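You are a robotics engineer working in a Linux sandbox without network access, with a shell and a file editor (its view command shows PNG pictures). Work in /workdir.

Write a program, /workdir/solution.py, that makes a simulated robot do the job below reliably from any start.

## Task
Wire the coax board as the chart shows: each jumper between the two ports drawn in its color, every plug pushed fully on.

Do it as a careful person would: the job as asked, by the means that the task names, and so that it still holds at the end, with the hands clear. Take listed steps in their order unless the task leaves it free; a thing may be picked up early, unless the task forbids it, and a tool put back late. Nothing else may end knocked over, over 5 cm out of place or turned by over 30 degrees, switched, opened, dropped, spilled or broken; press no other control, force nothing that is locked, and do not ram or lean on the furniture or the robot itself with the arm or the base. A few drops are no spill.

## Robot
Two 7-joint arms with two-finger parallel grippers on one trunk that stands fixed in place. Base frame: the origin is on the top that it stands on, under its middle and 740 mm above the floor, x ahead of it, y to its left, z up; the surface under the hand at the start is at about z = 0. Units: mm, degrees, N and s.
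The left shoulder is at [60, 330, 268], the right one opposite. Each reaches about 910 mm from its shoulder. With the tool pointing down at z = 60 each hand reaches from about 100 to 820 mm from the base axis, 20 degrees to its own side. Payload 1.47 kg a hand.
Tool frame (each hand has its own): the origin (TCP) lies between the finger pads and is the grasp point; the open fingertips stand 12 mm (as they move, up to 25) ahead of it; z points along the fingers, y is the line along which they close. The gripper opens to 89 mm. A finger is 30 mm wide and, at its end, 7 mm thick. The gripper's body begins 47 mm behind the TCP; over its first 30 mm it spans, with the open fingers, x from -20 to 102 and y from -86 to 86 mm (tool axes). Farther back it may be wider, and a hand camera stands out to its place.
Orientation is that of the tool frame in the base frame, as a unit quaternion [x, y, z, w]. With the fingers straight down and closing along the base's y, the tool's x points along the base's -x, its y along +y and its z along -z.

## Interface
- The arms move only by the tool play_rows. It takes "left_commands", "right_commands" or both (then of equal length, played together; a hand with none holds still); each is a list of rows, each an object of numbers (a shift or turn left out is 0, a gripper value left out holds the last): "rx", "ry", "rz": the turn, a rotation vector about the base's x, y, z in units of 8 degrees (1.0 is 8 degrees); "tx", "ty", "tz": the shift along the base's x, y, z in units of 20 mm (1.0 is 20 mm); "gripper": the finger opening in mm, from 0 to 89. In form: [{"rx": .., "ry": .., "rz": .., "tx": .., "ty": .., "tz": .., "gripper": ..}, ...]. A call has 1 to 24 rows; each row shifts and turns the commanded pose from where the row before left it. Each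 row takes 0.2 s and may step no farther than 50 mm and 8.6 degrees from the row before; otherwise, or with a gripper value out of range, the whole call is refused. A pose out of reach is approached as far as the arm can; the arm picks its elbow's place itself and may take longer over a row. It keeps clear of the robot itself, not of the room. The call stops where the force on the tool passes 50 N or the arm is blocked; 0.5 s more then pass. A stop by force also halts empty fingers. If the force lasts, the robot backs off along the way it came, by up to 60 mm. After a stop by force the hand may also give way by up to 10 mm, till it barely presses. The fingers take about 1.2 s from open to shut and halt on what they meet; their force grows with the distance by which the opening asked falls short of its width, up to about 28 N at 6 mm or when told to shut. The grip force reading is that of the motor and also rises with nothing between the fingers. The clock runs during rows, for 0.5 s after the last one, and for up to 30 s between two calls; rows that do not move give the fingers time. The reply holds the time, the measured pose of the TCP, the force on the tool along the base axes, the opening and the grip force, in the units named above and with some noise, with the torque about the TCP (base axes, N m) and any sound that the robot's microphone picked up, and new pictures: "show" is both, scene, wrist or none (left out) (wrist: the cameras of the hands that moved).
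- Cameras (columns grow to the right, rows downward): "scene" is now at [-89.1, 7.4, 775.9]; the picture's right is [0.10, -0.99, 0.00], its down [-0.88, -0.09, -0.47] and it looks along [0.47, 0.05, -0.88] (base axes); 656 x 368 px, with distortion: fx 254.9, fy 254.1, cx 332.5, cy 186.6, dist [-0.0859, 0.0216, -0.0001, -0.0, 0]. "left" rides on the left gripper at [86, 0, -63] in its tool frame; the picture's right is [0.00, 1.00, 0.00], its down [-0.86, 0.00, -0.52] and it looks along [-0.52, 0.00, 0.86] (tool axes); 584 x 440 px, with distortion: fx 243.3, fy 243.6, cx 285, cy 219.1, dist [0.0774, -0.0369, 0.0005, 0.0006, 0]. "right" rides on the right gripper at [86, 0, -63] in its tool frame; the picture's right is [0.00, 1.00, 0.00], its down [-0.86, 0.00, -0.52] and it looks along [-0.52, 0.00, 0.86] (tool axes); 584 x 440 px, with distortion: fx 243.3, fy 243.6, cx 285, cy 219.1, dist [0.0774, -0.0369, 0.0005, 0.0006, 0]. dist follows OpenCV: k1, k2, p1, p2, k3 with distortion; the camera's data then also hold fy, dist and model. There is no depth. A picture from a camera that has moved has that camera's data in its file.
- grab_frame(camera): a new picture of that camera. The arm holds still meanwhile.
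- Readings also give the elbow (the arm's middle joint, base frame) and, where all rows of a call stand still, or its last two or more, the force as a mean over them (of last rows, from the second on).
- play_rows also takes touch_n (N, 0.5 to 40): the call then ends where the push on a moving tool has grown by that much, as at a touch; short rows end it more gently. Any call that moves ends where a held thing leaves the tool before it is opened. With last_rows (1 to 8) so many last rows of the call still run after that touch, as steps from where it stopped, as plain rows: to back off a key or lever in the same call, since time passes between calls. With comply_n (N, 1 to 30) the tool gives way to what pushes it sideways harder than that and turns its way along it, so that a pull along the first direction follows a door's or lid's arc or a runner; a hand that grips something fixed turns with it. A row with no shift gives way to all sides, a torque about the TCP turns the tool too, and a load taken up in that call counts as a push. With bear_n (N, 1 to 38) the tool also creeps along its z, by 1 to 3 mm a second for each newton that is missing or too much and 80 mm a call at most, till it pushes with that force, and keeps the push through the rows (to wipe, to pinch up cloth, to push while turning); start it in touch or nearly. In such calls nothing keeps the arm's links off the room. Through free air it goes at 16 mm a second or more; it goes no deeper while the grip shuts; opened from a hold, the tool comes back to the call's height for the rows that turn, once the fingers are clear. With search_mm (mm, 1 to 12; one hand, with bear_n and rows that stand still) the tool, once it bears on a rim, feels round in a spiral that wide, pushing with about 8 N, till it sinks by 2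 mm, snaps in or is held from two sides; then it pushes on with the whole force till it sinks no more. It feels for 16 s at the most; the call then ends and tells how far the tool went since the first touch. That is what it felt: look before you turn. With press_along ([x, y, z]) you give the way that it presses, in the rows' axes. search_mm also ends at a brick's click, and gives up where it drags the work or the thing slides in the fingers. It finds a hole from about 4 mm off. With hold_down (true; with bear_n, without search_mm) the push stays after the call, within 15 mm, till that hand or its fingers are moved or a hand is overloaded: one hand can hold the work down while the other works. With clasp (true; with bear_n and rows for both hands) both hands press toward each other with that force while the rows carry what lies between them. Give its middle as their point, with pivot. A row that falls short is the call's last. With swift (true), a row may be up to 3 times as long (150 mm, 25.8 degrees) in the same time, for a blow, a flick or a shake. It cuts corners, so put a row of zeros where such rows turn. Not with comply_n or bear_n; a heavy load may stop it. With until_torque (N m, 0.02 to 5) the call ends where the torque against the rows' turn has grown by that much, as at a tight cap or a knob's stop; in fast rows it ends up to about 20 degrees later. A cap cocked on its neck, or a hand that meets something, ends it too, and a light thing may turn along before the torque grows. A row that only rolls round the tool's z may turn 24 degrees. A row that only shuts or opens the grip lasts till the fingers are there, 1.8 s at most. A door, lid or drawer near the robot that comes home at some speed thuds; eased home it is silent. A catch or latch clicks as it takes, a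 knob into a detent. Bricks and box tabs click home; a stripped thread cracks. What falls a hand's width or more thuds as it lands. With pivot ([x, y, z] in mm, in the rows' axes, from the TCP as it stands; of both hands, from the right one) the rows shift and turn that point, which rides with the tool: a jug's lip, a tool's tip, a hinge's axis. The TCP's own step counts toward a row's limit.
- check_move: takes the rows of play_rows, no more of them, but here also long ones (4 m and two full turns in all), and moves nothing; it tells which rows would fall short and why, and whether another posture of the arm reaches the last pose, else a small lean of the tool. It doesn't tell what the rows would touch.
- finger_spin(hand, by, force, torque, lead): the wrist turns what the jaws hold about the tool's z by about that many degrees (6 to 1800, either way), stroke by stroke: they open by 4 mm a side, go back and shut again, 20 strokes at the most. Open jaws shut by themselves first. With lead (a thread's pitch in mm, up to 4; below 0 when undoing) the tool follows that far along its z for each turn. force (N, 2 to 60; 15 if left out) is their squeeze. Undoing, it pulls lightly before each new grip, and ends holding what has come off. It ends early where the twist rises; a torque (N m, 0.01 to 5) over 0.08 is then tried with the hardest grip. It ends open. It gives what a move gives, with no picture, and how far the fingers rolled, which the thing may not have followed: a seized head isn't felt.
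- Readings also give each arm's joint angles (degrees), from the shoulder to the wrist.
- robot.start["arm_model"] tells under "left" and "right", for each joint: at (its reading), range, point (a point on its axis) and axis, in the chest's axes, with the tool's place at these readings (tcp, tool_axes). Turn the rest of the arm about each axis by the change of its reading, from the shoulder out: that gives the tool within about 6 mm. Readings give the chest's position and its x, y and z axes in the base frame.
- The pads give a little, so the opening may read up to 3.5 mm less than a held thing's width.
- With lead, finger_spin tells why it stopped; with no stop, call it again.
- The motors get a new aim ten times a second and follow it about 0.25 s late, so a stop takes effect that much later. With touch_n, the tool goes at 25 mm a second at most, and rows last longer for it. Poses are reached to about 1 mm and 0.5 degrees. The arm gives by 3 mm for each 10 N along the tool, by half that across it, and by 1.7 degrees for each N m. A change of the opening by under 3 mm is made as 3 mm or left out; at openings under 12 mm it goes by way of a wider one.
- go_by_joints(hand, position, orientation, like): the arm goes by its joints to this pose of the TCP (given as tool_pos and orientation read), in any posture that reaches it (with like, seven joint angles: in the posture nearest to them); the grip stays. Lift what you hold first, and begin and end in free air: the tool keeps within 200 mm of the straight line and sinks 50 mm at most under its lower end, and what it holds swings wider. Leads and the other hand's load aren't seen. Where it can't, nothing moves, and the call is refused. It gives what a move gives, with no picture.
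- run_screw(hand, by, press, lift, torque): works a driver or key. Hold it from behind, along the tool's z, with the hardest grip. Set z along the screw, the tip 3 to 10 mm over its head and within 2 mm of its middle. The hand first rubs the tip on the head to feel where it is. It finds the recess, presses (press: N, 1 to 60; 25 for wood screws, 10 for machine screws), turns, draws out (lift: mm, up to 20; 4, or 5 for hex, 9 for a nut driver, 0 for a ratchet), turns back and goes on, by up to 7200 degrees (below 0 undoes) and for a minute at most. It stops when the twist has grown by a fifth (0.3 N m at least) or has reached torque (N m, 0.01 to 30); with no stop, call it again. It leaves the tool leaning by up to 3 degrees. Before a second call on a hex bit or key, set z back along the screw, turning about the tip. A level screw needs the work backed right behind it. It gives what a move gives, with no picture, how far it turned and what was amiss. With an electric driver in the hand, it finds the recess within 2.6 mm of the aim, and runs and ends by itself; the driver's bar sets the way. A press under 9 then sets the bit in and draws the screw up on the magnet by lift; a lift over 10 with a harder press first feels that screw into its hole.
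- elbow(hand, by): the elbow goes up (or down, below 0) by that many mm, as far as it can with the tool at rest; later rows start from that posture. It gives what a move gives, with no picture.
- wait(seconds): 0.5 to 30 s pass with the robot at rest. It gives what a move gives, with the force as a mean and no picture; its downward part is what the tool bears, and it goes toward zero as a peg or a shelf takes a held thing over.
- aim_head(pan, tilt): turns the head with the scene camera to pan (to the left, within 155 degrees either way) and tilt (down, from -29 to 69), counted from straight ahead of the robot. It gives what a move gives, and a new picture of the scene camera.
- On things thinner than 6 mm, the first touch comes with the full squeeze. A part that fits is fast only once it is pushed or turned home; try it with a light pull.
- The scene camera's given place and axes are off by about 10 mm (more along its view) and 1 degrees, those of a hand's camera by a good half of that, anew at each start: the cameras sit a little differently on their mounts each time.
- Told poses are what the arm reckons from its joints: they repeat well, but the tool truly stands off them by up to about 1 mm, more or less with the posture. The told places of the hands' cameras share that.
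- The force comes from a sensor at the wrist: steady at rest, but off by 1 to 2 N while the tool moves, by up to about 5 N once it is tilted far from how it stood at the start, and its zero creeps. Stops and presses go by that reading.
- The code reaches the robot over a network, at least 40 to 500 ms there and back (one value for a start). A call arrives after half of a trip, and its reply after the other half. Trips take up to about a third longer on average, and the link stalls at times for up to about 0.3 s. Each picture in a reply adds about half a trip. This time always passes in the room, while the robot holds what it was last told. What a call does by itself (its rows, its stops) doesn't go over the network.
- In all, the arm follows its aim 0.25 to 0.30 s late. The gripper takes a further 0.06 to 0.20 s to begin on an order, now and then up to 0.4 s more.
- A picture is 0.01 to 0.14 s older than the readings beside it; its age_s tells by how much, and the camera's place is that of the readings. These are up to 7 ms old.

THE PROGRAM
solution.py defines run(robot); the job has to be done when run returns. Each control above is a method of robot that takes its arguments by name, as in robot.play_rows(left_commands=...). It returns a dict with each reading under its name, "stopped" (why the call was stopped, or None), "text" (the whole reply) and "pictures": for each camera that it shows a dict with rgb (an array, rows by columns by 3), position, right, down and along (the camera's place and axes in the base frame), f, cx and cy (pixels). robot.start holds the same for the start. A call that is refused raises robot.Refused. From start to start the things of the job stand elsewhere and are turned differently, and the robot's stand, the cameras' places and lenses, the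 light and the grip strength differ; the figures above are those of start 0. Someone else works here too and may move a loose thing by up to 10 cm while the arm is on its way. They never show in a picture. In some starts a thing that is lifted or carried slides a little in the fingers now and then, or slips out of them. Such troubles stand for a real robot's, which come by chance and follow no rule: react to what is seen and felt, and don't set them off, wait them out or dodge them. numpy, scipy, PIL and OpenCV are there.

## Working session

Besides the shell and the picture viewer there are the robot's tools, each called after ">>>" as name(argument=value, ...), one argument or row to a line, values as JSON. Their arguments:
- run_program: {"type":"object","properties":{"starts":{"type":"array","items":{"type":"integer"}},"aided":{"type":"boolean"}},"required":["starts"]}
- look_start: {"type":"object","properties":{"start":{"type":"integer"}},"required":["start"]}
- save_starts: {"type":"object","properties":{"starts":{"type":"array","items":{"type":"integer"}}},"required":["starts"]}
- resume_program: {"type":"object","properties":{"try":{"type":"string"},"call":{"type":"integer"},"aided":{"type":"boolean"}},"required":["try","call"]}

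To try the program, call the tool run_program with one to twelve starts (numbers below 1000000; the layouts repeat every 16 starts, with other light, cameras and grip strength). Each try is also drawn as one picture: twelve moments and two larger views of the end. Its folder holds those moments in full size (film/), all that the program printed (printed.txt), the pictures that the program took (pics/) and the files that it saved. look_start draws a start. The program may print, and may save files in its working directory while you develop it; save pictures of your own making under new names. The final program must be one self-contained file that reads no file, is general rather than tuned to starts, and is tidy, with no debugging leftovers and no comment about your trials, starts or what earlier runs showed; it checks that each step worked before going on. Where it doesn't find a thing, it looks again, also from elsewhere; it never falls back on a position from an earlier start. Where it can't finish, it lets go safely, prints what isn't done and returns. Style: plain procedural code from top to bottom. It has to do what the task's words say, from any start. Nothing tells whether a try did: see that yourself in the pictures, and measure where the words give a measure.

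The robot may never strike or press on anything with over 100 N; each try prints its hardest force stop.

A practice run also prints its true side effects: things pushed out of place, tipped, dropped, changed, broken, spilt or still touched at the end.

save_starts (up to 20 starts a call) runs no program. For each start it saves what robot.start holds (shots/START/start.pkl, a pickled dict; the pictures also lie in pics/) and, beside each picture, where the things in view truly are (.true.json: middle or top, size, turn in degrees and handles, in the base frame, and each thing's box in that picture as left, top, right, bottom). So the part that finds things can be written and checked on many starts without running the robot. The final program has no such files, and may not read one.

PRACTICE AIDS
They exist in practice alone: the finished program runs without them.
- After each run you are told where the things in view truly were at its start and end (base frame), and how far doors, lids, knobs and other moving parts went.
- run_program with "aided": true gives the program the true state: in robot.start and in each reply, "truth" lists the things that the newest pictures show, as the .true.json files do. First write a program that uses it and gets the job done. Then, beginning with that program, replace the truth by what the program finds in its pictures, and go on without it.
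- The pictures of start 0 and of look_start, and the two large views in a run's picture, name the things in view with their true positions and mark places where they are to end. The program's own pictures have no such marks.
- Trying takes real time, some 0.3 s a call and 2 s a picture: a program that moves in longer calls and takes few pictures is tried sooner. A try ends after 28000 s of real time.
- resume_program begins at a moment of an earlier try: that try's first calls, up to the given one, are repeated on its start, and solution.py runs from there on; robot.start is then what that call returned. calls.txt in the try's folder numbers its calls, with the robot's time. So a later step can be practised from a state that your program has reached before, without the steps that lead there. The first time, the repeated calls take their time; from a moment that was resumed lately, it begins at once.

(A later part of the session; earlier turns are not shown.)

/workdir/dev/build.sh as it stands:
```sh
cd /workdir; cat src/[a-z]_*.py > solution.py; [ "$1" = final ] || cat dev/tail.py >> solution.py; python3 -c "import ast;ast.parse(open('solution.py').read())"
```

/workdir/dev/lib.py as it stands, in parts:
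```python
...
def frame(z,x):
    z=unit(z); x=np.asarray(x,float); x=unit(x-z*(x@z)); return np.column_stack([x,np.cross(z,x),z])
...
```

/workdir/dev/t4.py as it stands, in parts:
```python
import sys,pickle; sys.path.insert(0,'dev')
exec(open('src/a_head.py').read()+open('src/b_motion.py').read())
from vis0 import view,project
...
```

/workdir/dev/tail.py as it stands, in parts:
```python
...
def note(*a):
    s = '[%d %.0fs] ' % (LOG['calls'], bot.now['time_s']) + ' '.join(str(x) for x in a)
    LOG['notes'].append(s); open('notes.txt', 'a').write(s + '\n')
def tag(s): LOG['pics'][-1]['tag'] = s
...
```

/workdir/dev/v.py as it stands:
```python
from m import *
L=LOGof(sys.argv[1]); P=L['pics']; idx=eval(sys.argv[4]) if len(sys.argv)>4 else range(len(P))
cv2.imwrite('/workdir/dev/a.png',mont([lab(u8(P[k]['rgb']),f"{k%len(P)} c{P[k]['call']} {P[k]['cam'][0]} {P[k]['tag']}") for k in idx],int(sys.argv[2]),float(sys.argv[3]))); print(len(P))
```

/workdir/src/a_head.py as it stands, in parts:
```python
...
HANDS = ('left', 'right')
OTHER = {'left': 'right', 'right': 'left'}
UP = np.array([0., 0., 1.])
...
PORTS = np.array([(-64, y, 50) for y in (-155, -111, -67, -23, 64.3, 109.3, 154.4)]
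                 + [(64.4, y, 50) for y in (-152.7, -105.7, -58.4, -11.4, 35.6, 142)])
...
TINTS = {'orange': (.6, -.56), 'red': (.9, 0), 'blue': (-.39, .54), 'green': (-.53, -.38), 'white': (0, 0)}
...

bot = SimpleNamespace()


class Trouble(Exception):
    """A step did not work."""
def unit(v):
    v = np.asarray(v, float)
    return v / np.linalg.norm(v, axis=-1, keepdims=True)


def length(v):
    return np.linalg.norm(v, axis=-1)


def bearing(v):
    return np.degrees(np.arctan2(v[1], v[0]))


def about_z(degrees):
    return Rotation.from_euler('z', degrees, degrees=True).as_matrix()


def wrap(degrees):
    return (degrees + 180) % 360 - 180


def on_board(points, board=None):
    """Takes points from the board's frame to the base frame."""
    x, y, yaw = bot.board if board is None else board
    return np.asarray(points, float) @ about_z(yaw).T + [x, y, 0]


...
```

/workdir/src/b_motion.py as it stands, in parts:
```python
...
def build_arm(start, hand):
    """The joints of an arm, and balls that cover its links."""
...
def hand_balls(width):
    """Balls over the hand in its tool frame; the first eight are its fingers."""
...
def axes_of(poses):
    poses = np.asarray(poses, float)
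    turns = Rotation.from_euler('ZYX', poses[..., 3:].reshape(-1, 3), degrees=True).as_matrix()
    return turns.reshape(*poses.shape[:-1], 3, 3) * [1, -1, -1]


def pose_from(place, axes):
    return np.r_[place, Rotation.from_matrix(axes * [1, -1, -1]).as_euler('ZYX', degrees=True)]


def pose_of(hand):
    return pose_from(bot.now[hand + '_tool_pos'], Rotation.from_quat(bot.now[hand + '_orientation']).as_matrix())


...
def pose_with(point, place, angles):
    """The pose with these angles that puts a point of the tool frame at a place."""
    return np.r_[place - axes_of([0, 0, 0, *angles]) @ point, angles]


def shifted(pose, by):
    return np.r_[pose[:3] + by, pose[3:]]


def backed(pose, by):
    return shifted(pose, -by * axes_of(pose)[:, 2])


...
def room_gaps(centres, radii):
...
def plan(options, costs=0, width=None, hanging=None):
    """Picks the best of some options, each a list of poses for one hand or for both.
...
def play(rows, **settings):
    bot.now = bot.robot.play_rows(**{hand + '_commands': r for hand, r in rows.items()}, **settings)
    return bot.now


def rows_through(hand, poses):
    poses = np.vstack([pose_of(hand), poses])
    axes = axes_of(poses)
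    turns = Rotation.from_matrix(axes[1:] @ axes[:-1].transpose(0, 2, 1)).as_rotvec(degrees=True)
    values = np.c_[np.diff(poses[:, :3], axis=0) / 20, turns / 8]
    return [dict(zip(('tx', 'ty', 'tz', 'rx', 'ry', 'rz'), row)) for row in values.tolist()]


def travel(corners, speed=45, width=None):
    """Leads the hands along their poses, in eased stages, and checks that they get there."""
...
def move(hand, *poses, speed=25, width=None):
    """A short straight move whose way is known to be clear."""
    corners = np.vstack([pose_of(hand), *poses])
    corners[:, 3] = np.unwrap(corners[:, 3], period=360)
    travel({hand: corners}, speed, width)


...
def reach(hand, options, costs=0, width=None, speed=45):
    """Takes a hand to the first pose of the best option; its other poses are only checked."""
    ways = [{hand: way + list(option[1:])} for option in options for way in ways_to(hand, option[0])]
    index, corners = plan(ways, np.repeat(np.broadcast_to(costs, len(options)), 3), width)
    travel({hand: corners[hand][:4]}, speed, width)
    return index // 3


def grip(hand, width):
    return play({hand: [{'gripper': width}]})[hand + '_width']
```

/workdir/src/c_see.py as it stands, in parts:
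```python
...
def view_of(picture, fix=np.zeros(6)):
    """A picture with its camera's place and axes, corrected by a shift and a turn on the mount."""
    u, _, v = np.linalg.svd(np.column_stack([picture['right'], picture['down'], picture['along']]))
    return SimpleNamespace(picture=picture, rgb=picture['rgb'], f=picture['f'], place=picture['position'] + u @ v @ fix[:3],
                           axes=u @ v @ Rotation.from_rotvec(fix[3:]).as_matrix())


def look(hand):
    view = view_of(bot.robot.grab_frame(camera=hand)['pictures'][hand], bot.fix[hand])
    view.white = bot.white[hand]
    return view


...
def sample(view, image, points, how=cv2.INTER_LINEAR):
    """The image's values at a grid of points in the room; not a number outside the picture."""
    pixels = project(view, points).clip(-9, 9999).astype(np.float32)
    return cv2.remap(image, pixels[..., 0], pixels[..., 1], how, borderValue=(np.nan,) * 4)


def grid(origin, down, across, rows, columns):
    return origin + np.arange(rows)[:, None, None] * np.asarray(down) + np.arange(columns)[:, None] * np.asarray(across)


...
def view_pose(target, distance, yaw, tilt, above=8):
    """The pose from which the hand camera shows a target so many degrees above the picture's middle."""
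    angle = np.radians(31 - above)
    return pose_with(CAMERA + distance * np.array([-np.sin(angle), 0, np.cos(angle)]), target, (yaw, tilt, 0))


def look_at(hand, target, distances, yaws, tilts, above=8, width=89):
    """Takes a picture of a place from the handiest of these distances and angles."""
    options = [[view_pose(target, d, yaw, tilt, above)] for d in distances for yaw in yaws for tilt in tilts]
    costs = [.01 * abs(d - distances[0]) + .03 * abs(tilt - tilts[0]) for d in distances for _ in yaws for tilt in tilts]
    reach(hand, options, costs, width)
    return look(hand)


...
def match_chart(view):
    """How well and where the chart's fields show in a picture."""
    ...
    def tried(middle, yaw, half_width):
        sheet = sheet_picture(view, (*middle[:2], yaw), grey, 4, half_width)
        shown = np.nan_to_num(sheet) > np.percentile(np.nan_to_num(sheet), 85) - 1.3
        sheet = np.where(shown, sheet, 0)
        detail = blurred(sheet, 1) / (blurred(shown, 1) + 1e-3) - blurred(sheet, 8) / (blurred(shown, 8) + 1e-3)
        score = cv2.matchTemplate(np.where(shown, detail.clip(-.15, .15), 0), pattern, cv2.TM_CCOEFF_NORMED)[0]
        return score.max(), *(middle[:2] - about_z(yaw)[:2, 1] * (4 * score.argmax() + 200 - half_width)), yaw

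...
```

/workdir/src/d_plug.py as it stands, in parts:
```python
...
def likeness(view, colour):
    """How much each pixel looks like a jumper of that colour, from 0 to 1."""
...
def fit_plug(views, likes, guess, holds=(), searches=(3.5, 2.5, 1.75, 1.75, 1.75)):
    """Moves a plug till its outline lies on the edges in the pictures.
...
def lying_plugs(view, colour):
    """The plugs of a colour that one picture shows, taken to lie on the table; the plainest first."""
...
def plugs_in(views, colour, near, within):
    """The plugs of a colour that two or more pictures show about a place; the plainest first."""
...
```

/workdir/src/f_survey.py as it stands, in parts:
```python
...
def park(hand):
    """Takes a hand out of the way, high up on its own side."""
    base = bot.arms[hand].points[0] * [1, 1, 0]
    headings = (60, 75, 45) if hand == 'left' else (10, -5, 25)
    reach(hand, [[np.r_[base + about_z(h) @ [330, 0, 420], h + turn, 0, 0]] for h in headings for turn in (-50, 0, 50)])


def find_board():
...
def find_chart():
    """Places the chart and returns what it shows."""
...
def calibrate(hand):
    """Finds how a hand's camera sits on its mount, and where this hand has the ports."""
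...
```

```bash
cd /workdir && python3 - <<'EOF'
s=open('src/a_head.py').read()
s=s.replace('''
bot = SimpleNamespace()
''','''SEATED_Z = 40

# For pushing on, a plug is held with the hand tilted so far, and with its mouth at this point of the tool frame.
HOLD_TILT = 38
HOLD_MOUTH = np.array([15.7, 0, 31.5])

bot = SimpleNamespace()
''')
s=s.replace('''def about_z(''','''def toward(degrees):
    return np.array([np.cos(np.radians(degrees)), np.sin(np.radians(degrees)), 0])


def about_z(''')
open('src/a_head.py','w').write(s)
EOF
cat > src/g_pick.py <<'EOF'
# ---------------------------------------------------------------- picking a jumper up

def search_table(colour):
    """Looks over the table till a plug of the colour shows; returns the hand that saw it and its place."""
    spots = [('right', -40, -330), ('left', 0, 330), ('left', 0, 0), ('left', -130, 300), ('right', -120, -230),
             ('left', 140, 330), ('right', 120, -330), ('left', 0, 540), ('right', 0, -480)]
    if bot.side.get(colour) == 'left':
        spots.insert(0, spots.pop(1))
    doubtful = []
    for hand, x, y in spots:
        park(OTHER[hand])
        try:
            view = look_at(hand, on_board([x, y, 0]), (420, 360), range(0, 360, 30), (-15, 0))
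        except Trouble:
            continue
        tag('survey ' + colour)
        for name in TINTS:
            for plug in lying_plugs(view, name):
                if any(length(plug.middle[:2] - top[:2]) < 45 for top in on_board(PORTS[sorted(bot.seated)])):
                    continue
                if plug.match > .68:
                    bot.side[name] = hand
                if name == colour and plug.match > .68:
                    yield hand, plug.middle
                elif name == colour:
                    doubtful.append((plug.match, hand, plug.middle))
    for _, hand, place in sorted(doubtful, key=lambda entry: -entry[0])[:4]:
        yield hand, place


def look_twice(hand, target):
    """Two close pictures of a place, taken a step apart."""
    options, costs = [], []
    for distance, tilt in ((200, -10), (200, 10), (230, 30), (230, -35)):
        for yaw in range(0, 360, 30):
            pose, step = view_pose(target, distance, yaw, tilt), 40 * toward(yaw + 90)
            options.append([shifted(pose, step), shifted(pose, -step)])
            costs.append(.03 * abs(tilt + 10))
    chosen = options[reach(hand, options, costs, 89)]
    first = look(hand)
    tag('close')
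    move(hand, chosen[1], speed=40)
    return [first, look(hand)]


def clutter(view, likes, plug):
    """How much of other cables and plugs lies where the fingers would take a plug."""
    aside = unit(np.cross(plug.axis, UP))
    area = grid(plug.mouth + 2 * plug.axis - 22 * aside - 3 * UP, 2 * plug.axis, 2 * aside, 18, 23)
    return np.mean([np.nan_to_num(sample(view, like, area))[:, np.abs(np.arange(23) - 11) > 5].mean() for like in likes])


def table_grasp(plug, yaw, tilt):
    """The pose in which the finger ends straddle a lying plug, just clear of what it lies on."""
    sine, cosine = np.sin(np.radians(tilt)), np.cos(np.radians(tilt))
    depth = 25 * cosine + 15.5 * abs(sine) - 6
    line = depth * np.array([sine, 0, cosine]) + np.arange(-45, 45)[:, None] * [cosine, 0, -sine]
    between = line[(np.abs(line[:, 0]) < 15.5) & (line[:, 2] < 25)].mean(0)
    return pose_with(between, plug.mouth + 18 * plug.axis, (yaw, tilt, 0))


def note_held(hand, plug, pose):
    axes = axes_of(pose)
    bot.held[hand] = SimpleNamespace(mouth=(plug.mouth - pose[:3]) @ axes * [1, 0, 1], axis=unit(plug.axis @ axes * [1, 0, 1]))


def holds_plug(hand):
    return 11.5 < bot.now[hand + '_width'] < 17.5


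def pick_at(hand, colour, place):
    """Takes a lying plug of the colour near a place. Tells whether there was one to take."""
    for _ in range(3):
        views = look_twice(hand, place)
        tag('close ' + colour)
        plugs = [plug for plug in plugs_in(views, colour, place, 190) if plug.match > .55 and abs(plug.axis[2]) < .7]
        note('close', colour, [(p.middle, p.axis, round(p.match, 2), round(p.fit, 2)) for p in plugs])
        if not plugs:
            return False
        likes = [likeness(views[1], name) for name in TINTS]
        options, costs, choices = [], [], []
        for plug in plugs:
            crowd = 250 * clutter(views[1], likes, plug) + .02 * length(plug.middle - place)
            for flipped in (0, 1):
                for tilt in (0, 20, -20, 35, -35, 48, -48):
                    grasp = table_grasp(plug, bearing(plug.axis) + 180 * (1 - flipped), tilt)
                    options.append([backed(grasp, 75), grasp])
                    costs.append(crowd + .08 * abs(tilt) + bot.tried.get(tuple(np.round(plug.middle / 20)), 0))
                    choices.append(plug)
        index = reach(hand, options, costs, 24)
        plug, angles = choices[index], options[index][1][3:5]
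        view = look(hand)
        tag('pregrasp')
        again = fit_plug([view], [likeness(view, colour)], plug, holds=((UP, 0, 3), (UP, 30, 3)))
        note('pregrasp', angles, again.middle - plug.middle, again.match, again.fit)
        place = plug.middle
        if again.match < .4 or length(again.middle - plug.middle) > 5:
            continue
        bot.tried[tuple(np.round(plug.middle / 20))] = bot.tried.get(tuple(np.round(plug.middle / 20)), 0) + 6
        grasp = table_grasp(again, *angles)
        move(hand, backed(grasp, 20))
        play({hand: rows_through(hand, [backed(grasp, back) for back in (15, 10, 6, 3, 0)])}, touch_n=7)
        short = pose_of(hand)[2] - grasp[2]
        if bot.now['stopped']:
            move(hand, backed(pose_of(hand), 1))
        if short < 3.5:
            grip(hand, 0)
            note('picked', short, bot.now[hand + '_width'], bot.now[hand + '_finger_force'])
            if holds_plug(hand):
                note_held(hand, again, pose_of(hand))
                return True
            grip(hand, 26)
        move(hand, backed(grasp, 75))
    return False


def pick_up(colour):
    """Gets one plug of a lying jumper into a hand, and returns that hand."""
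    for hand, place in search_table(colour):
        for taker in (hand, OTHER[hand]):
            try:
                park(OTHER[taker])
                if pick_at(taker, colour, place):
                    return taker
                break
            except Trouble as trouble:
                note('pick', taker, trouble)
                grip(taker, 30)
    raise Trouble('the jumper was not found or could not be taken')


EOF
cat > src/h_hand.py <<'EOF'
# ---------------------------------------------------------------- from hand to hand

def free_spot():
    """A bare place on the table between the arms, where a plug can hang with room for a hand."""
    spots = on_board(grid(np.array([-100, -500, 45]), (10, 0, 0), (0, 10, 0), 25, 22).reshape(-1, 3))
    clear = np.minimum(room_gaps(spots, 0), length(spots[:, :2] - bot.arms['right'].points[0, :2]) - 130)
    return spots[np.argmax(clear.clip(0, 180) - .1 * length(spots - on_board([0, 0, 45])))] * [1, 1, 0]


def own_side(hand):
    """The bearing from the free spot on which a hand keeps out of the other's way."""
    return 80 if hand == 'left' else -80


def hang_offset(hand, angles):
    """Where the free plug hangs from the tool's origin, when a hand holds the other plug."""
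    axes, held = axes_of([0, 0, 0, *angles]), bot.held[hand]
    axis = axes @ held.axis
    outward = unit(axes[:, 0] * [1, 1, 0]) * np.sign(held.axis[0])
    return axes @ held.mouth + 19 * axis + 60 * outward - (300 - 45 * axis[2]) * UP


def holder_poses(hand, spot):
    """Poses from which the free plug hangs low over the spot, with the holding hand on its own side."""
    held = bot.held[hand]
    tilt = np.clip(np.degrees(np.arctan2(-held.axis[2], abs(held.axis[0]))), -25, 25) * -np.sign(held.axis[0])
    yaws = own_side(hand) + 180 * (held.axis[0] > 0) + np.array([0, -25, 25, -50, 50, -80, 80])
    return [np.r_[spot + 80 * UP - hang_offset(hand, (yaw, tilt, 0)), yaw, tilt, 0] for yaw in yaws]


def carry_to_spot(hand, spot):
    """Lifts the jumper clear of everything and lets it hang over the spot."""
    now, options, costs = pose_of(hand), [], []
    base = bot.arms[hand].points[0] * [1, 1, 0]
    outward = now[:3] * [1, 1, 0] - base
    for rank, goal in enumerate(holder_poses(hand, spot)):
        for radius, ahead in ((0, 0), (260, 0), (340, 0), (260, 90), (340, -60)):
            place = base + unit(outward) * max(length(outward), radius)
            middle = (place + goal[:3] * [1, 1, 0]) / 2 + [ahead, 0, 470]
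            yaw = now[3] + wrap(goal[3] - now[3]) / 2
            options.append({hand: [backed(now, 50), np.r_[place + 200 * UP, now[3], now[4] / 2, 0],
                                   np.r_[place + 470 * UP, now[3], 0, 0], np.r_[middle, now[3], 0, 0],
                                   np.r_[goal[:2], 470, goal[3:]], goal]})
            costs.append(.5 * ((rank + 1) // 2))
    travel(plan(options, costs, hanging=(3, 5))[1], 32)


def cable_balls(holder, plug_place):
    top = pose_of(holder)[:3]
    return [(*(plug_place + (top - plug_place) * [k ** 3, k ** 3, k]), 14) for k in np.arange(0, .9, .08)]


def hang_views(hand, holder, target, distance):
    """Two pictures of a hanging plug, from the hand's own side and with the bare table behind it."""
    options, costs = [], []
    for turn in range(-75, 76, 15):
        for sense in (-1, 1):
            yaws = own_side(hand) + turn + sense * np.array([-32, -16, 0, 16, 32])
            options.append([view_pose(target, distance, yaw, 20, -5) for yaw in yaws])
            sights = np.array([[target - d * (toward(yaw) + .67 * UP) for d in np.arange(0, 1.5 * target[2], 15)]
                               for yaw in yaws[[0, -1]]])
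            costs.append(.015 * abs(turn) + 3 * (room_gaps(sights, 0).min(1) < 22).sum())
    bot.loose = cable_balls(holder, target)
    try:
        chosen = options[reach(hand, options, costs, 89)]
    finally:
        bot.loose = []
    bot.now = bot.robot.wait(seconds=1.5)
    first = look(hand)
    tag('hang1')
    move(hand, *chosen[1:], speed=40)
    return [first, look(hand)], chosen[2][3]


def hold_pose(plug, yaw):
    """The pose in which a hand holds an upright plug for pushing it on."""
    lean = Rotation.align_vectors([plug.axis], [UP])[0].as_matrix()
    axes = lean @ axes_of([0, 0, 0, yaw, HOLD_TILT, 0])
    return pose_from(plug.mouth - axes @ HOLD_MOUTH, axes)


def take_hanging(hand, colour):
    """Takes the plug that hangs from the other hand."""
    holder = OTHER[hand]
    target = pose_of(holder)[:3] + hang_offset(holder, pose_of(holder)[3:])
    distance = 200
    for _ in range(7):
        views, yaw = hang_views(hand, holder, target, distance)
        tag('hang2')
        if not holds_plug(holder):
            raise Trouble('the jumper slipped from the hand')
        plugs = plugs_in(views, colour, target, 130)
        note('hang', hand, target, pose_of(holder), [(p.middle, p.axis, round(p.match, 2), round(p.fit, 2)) for p in plugs])
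        if not plugs or plugs[0].axis[2] < .9 or plugs[0].mouth[2] < 15:
            move(holder, shifted(pose_of(holder), 25 * UP), speed=10)
            target, distance = (plugs[0].middle if plugs else target) + 25 * UP, 230
            continue
        plug, distance = plugs[0], 190
        if length(plug.middle - target) > 55:
            target = plug.middle
            continue
        target = plug.middle
        yaws = yaw + np.array([0, -15, 15, -30, 30, -45, 45])
        options = [{hand: [shifted(pose, 55 * toward(y) + 25 * UP), pose, shifted(pose, 60 * UP)]}
                   for y in yaws for pose in [hold_pose(plug, y)]]
        index, corners = plan(options, .01 * np.abs(yaws - own_side(hand)), 46)
        travel({hand: corners[hand][:2]}, 35, 46)
        views.append(look(hand))
        tag('hang3')
        again = fit_plug(views, [likeness(view, colour) for view in views], plug)
        note('hang3', again.middle - plug.middle, again.axis, again.match, again.fit)
        if again.fit < .6 or length(again.middle - plug.middle) > 2:
            continue
        grasp = hold_pose(again, yaws[index])
        move(hand, shifted(grasp, 25 * toward(yaws[index])), grasp, speed=12)
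        look(hand); tag('before close')
        grip(hand, 0)
        note('took', bot.now[hand + '_width'], pose_of(hand) - grasp)
        if holds_plug(hand):
            note_held(hand, again, pose_of(hand))
            look(hand); tag('held')
            return
        grip(hand, 46)
        move(hand, shifted(grasp, 55 * toward(yaws[index]) + 25 * UP))
    raise Trouble('the hanging plug could not be taken')


def let_hang(hand, spot):
    """The other hand rises, this one sinks and lets go: its plug then hangs over the spot."""
    keeper, now, options = OTHER[hand], pose_of(hand), []
    low, flipped = pose_of(keeper), bot.held[hand].axis[0] > 0
    for top in holder_poses(keeper, spot):
        for turn in (0, -30, 30):
            away = own_side(hand) + turn
            angles = away + 180 * flipped, -30 if flipped else 30, 0
            end = np.r_[spot + 55 * toward(away) + 125 * UP, angles]
            options.append({
                hand: [now, np.r_[spot + 105 * toward(away) + 250 * UP, angles], end, shifted(end, 70 * toward(away))],
                keeper: [shifted(low, 50 * UP), np.r_[spot + 90 * toward(top[3]) + 240 * UP, top[3:]], top, top]})
    costs = [.015 * abs(wrap(o[keeper][-1][3] - own_side(keeper))) for o in options]
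    corners = plan(options, costs)[1]
    travel({h: c[:4] for h, c in corners.items()}, 30)
    if not holds_plug(keeper):
        raise Trouble('the plug slipped from the hand')
    grip(hand, 60)
    bot.held[hand] = None
    move(hand, corners[hand][4], speed=20)


EOF
cat > src/i_push.py <<'EOF'
# ---------------------------------------------------------------- pushing the plugs on

def port_pose(hand, port, yaw, mouth_z):
    """The pose in which the held plug stands upright over a port, with its mouth at that height."""
    held = bot.held[hand]
    tilt = np.degrees(np.arctan2(-held.axis[0], -held.axis[2]))
    return pose_with(held.mouth, on_board([*PORTS[port, :2], mouth_z], bot.boards[hand]), (yaw, tilt, 0))


def roomy_yaws(hand, port):
    """The few bearings from which a hand has most room at a port."""
    yaws, balls = own_side(hand) + np.arange(-120, 121, 15), hand_balls(26)
    poses = np.array([port_pose(hand, port, yaw, SEATED_Z) for yaw in yaws])
    gaps = room_gaps(poses[:, None, :3] + balls[:, :3] @ axes_of(poses).transpose(0, 2, 1), balls[:, 3])
    cost = np.exp(-gaps / 12).sum(1) + .02 * np.abs(yaws - own_side(hand)) + 99 * (gaps.min(1) < 0)
    return yaws[np.argsort(cost)[:7]]


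def carry_to_ports(ports, spot):
    """Both hands bring their plugs just over the two ports. Returns each hand's port."""
    options, choices = [], []
    for pair in (dict(zip(HANDS, ports)), dict(zip(HANDS, ports[::-1]))):
        ways = {}
        for hand, port in pair.items():
            now, ways[hand] = pose_of(hand), []
            for yaw in roomy_yaws(hand, port):
                over = port_pose(hand, port, yaw, 68)
                ways[hand].append([shifted(now, 50 * UP * (now[2] < 200)),
                                   np.r_[spot + 80 * toward(own_side(hand)) + 240 * UP, now[3], over[4:]],
                                   np.r_[over[:2] + 20 * toward(yaw)[:2], 240, over[3:]], over,
                                   port_pose(hand, port, yaw, SEATED_Z)])
        options += [{'left': left, 'right': right} for left in ways['left'] for right in ways['right']]
        choices += [pair] * (len(options) - len(choices))
    index, corners = plan(options, width=26)
    note('ports', choices[index], corners['left'][-1], corners['right'][-1])
    travel({hand: c[:4] for hand, c in corners.items()}, 32)
    for hand in HANDS: look(hand); tag('high')
    travel({hand: c[3:5] for hand, c in corners.items()}, 20)
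    return choices[index]


def push_on(hand, port):
    """Feels the held plug onto its port and pushes it home."""
    look(hand); tag('over')
    yaw = pose_of(hand)[3]
    move(hand, port_pose(hand, port, yaw, 53), speed=8)
    reply = play({hand: [{}] * 3}, bear_n=25, search_mm=5, press_along=[0, 0, -1])
    note('push', hand, port, (pose_of(hand) - port_pose(hand, port, yaw, SEATED_Z)), reply[hand + '_contact_force'], reply.get('heard'), [l[:150] for l in reply['text'].split('\n') if not l.startswith(('left', 'right', 'chest', 'head', 'time'))])
    look(hand); tag('pushed')
    bot.seated[port] = True


def wire(colour, ports):
    spot = free_spot()
    first = pick_up(colour)
    carry_to_spot(first, spot)
    take_hanging(OTHER[first], colour)
    let_hang(first, spot)
    take_hanging(first, colour)
    port_of = carry_to_ports(ports, spot)
    for hand in HANDS:
        push_on(hand, port_of[hand])
    for hand in HANDS:
        grip(hand, 28)
        bot.held[hand] = None
        move(hand, backed(pose_of(hand), 90), speed=20)
        look(hand); tag('left it')
    for hand in HANDS:
        park(hand)


EOF
cat > src/z_run.py <<'EOF'
def run(robot):
    bot.robot, bot.now, bot.head = robot, robot.start, robot.start['pictures']['scene']['position']
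    bot.arms = {hand: build_arm(robot.start, hand) for hand in HANDS}
    bot.fix, bot.white = {hand: np.zeros(6) for hand in HANDS}, {hand: np.zeros(2) for hand in HANDS}
    bot.board, bot.chart, bot.loose = None, None, []
    bot.boards, bot.seated, bot.side, bot.tried, bot.held = {}, {}, {}, {}, dict.fromkeys(HANDS)
    find_board()
    wiring = find_chart()
    for hand in ('right', 'left'):
        calibrate(hand)
        note('cal', bot.board, bot.fix[hand][:3], np.degrees(bot.fix[hand][3:]))
        park(hand)
    bot.chart = match_chart(view_of(bot.chart_view.picture, bot.fix['right']))[1]
    for colour in sorted(wiring, key=lambda name: -PORTS[min(wiring[name]), 1])[:2]:
        wire(colour, wiring[colour])
EOF
python3 - <<'EOF'
s=open('/workdir/src/f_survey.py').read()
s=s.replace('''    headings = (60, 75, 45) if hand == 'left' else (10, -5, 25)
''','''    headings = (60, 75, 45) if hand == 'left' else (10, -5, 25)
    if any(length(pose_of(hand)[:3] - base - about_z(h) @ [330, 0, 420]) < 15 for h in headings):
        return
''')
open('/workdir/src/f_survey.py','w').write(s)
EOF
sh dev/build.sh
```

```text
(no output)
```

>>> run_program(
  starts=[1],
  aided=true,
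)

```text
start 1: the program ran to its end; ended at 229 s after 98 calls; force stops 0; side effects: cx white lead a is still touched; picture: runs/013_start1/film.png
truly, at the start (base frame, mm): orange coax jumper middle [138.0, -124.0, 3.0]; orange coax plug middle [135.0, -18.0, 7.0], turned 65.0 degrees; orange coax plug middle [182.0, -27.0, 7.0], turned 18.0 degrees; white coax jumper middle [370.0, 595.0, 3.0]; white coax plug middle [298.0, 516.0, 7.0], turned -20.0 degrees; white coax plug middle [340.0, 493.0, 7.0], turned 145.0 degrees; red coax jumper middle [185.0, 658.0, 3.0]; red coax plug middle [262.0, 584.0, 7.0], turned -153.0 degrees; blue coax jumper middle [323.0, -101.0, 3.0]; blue coax plug middle [347.0, 3.0, 7.0], turned 17.0 degrees; blue coax plug middle [390.0, -17.0, 7.0], turned -15.0 degrees; green coax jumper middle [537.0, 581.0, 3.0]; green coax plug middle [469.0, 499.0, 7.0], turned -17.0 degrees; green coax plug middle [512.0, 478.0, 7.0], turned 148.0 degrees; wiring chart middle [587.0, 195.0, 133.0], turned -94.0 degrees
truly, at the end (base frame, mm): orange coax jumper middle [299.0, 359.0, 77.0]; orange coax plug middle [252.0, 403.0, 59.0], turned -88.0 degrees; orange coax plug middle [380.0, 389.0, 60.0], turned 15.0 degrees; white coax jumper middle [370.0, 595.0, 3.0]; white coax plug middle [298.0, 516.0, 7.0], turned -28.0 degrees; white coax plug middle [340.0, 493.0, 7.0], turned 145.0 degrees; red coax jumper middle [185.0, 658.0, 3.0]; red coax plug middle [222.0, 558.0, 7.0], turned 53.0 degrees; red coax plug middle [262.0, 584.0, 7.0], turned -153.0 degrees; blue coax jumper middle [323.0, -101.0, 3.0]; blue coax plug middle [347.0, 3.0, 7.0], turned 17.0 degrees; blue coax plug middle [390.0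, -17.0, 7.0], turned -15.0 degrees; green coax jumper middle [537.0, 581.0, 3.0]; green coax plug middle [469.0, 499.0, 7.0], turned -17.0 degrees; green coax plug middle [512.0, 478.0, 7.0], turned 148.0 degrees; wiring chart middle [587.0, 195.0, 133.0], turned -94.0 degrees
EXC ~~~~~~~^^^^^^^^^^^^^
  File "solution.py", line 1011, in carry_to_spot
    travel(plan(options, costs, hanging=(3, 5))[1], 32)
           ~~~~^^^^^^^^^^^^^^^^^^^^^^^^^^^^^^^^
  File "solution.py", line 315, in plan
    raise Trouble('there is no clear way')
<run_path>.Trouble: there is no clear way
```

```bash
cd /workdir; cat runs/013_*/notes.txt | cut -c1-420
```

```text
[11 27s] cal [315.38 247.54  -0.15] [-0.03  0.31 -6.76] [-0.05  0.07  0.  ]
[19 51s] cal [316.07 248.67   0.06] [-0.67 -1.69 -3.28] [ 0.48  0.34 -0.38]
[27 68s] close orange [(array([181.76, -28.3 ,   8.08]), array([-0.2 , -0.98,  0.02]), np.float32(1.0), np.float64(0.99)), (array([135.  , -18.92,   8.29]), array([-0.2 , -0.98,  0.02]), np.float32(1.0), np.float64(0.92))]
[30 80s] pregrasp [78.61  0.  ] [0.42 0.62 0.01] 0.909293 1.0
[33 85s] picked 0.13338227596421248 14.8 27.1
[42 114s] hang left [ 316.65 -131.12   79.7 ] [ 327.2  -191.3   397.2   -80.1     1.14   -0.06] [(array([ 330.4 , -109.6 ,   57.88]), array([-0.1 ,  0.03,  1.  ]), np.float32(0.89), np.float64(0.98))]
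[44 118s] hang3 [ 0.07 -0.15 -0.07] [-0.1   0.03  0.99] 0.88775456 0.9607843137254902
[47 123s] took 14.4 [ 0.45 -0.13 -0.39  0.17  0.18 -0.05]
[56 141s] hang right [ 315.6  -131.15   80.37] [326.6  -68.6  352.9   80.06  24.77   0.14] [(array([ 315.24, -139.87,   65.92]), array([-0.12, -0.06,  0.99]), np.float32(0.91), np.float64(0.99))]
[58 144s] hang3 [ 0.11 -0.04  0.35] [-0.12 -0.06  0.99] 0.90203875 0.9673202614379085
[61 149s] took 14.0 [-0.05 -0.13 -0.57  0.02 -0.08  0.16]
[62 149s] ports {'left': 6, 'right': 12} [254.95 409.52  74.05  65.    38.16   0.  ] [379.54 382.32  73.94 -95.    37.93   0.  ]
[70 164s] play_rows stopped: stopped in row 3 (left hand): it sank and bears again, or is held from two sides; the commanded pose is now the measured one heard: snap
[70 169s] push left 6 [ 0.98  1.61 -0.65 -0.36  2.15 -0.04] [0.4, 0.0, 0.4] snap ['the left tool went since the first touch: [0.5, 0.9, -7.9]', 'heard: snap', 'stopped in row 3 (left hand): it sank and bears again, or is held from two sides; the commanded pose is now the measured one']
[74 171s] play_rows stopped: stopped in row 3 (right hand): it sank and bears again, or is held from two sides; the commanded pose is now the measured one heard: snap
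[74 180s] push right 12 [-0.21 -2.02 -0.74 -0.14  4.22 -0.32] [0.5, -0.3, 0.6] snap ['the right tool went since the first touch: [-0.1, -2.0, -7.7]', 'heard: snap', 'stopped in row 3 (right hand): it sank and bears again, or is held from two sides; the commanded pose is now the measured one']
[93 216s] close white [(array([298.09, 516.49,   7.7 ]), array([0.48, 0.88, 0.03]), np.float32(0.98), np.float64(0.95)), (array([339.83, 492.89,   7.3 ]), array([0.49, 0.87, 0.  ]), np.float32(1.0), np.float64(0.9))]
[95 224s] pregrasp [61.56  0.  ] [0.82 0.34 0.  ] 0.95279783 0.9607843137254902
[98 229s] picked 0.029643142239685005 14.8 27.2
[98 229s] Traceback (most recent call last):
  File "solution.py", line 1229, in run
    try: _run(_Spy(robot))
         ~~~~^^^^^^^^^^^^^
  File "solution.py", line 1201, in run
    wire(colour, wiring[colour])
    ~~~~^^^^^^^^^^^^^^^^^^^^^^^^
  File "solution.py", line 1171, in wire
    carry_to_spot(first, spot)
    ~~~~~~~~~~~~~^^^^^^^^^^^^^
  File "solution.py", line 1011, in carry_to_spot
    travel(plan(options, costs, hanging=(3, 5))[1], 32)
           ~~~~^^^^^^^^^^^^^^^^^^^^^^^^^^^^^^^^
  File "solution.py", line 315, in plan
    raise Trouble('there is no clear way')
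<run_path>.Trouble: there is no clear way

[98 229s] cpu 15
```

```bash
cd /workdir; wc -l src/* && python3 dev/v.py 013_start1 5 0.66 "range(7,37)"
```

```text
   90 src/a_head.py
  312 src/b_motion.py
  203 src/c_see.py
  164 src/d_plug.py
   66 src/f_survey.py
  131 src/g_pick.py
  149 src/h_hand.py
   71 src/i_push.py
   15 src/z_run.py
 1201 totalTraceback (most recent call last):
  File "/workdir/dev/v.py", line 3, in <module>
    cv2.imwrite('/workdir/dev/a.png',mont([lab(u8(P[k]['rgb']),f"{k%len(P)} c{P[k]['call']} {P[k]['cam'][0]} {P[k]['tag']}") for k in idx],int(sys.argv[2]),float(sys.argv[3]))); print(len(P))
                                                  ~^^^
IndexError: list index out of range
```

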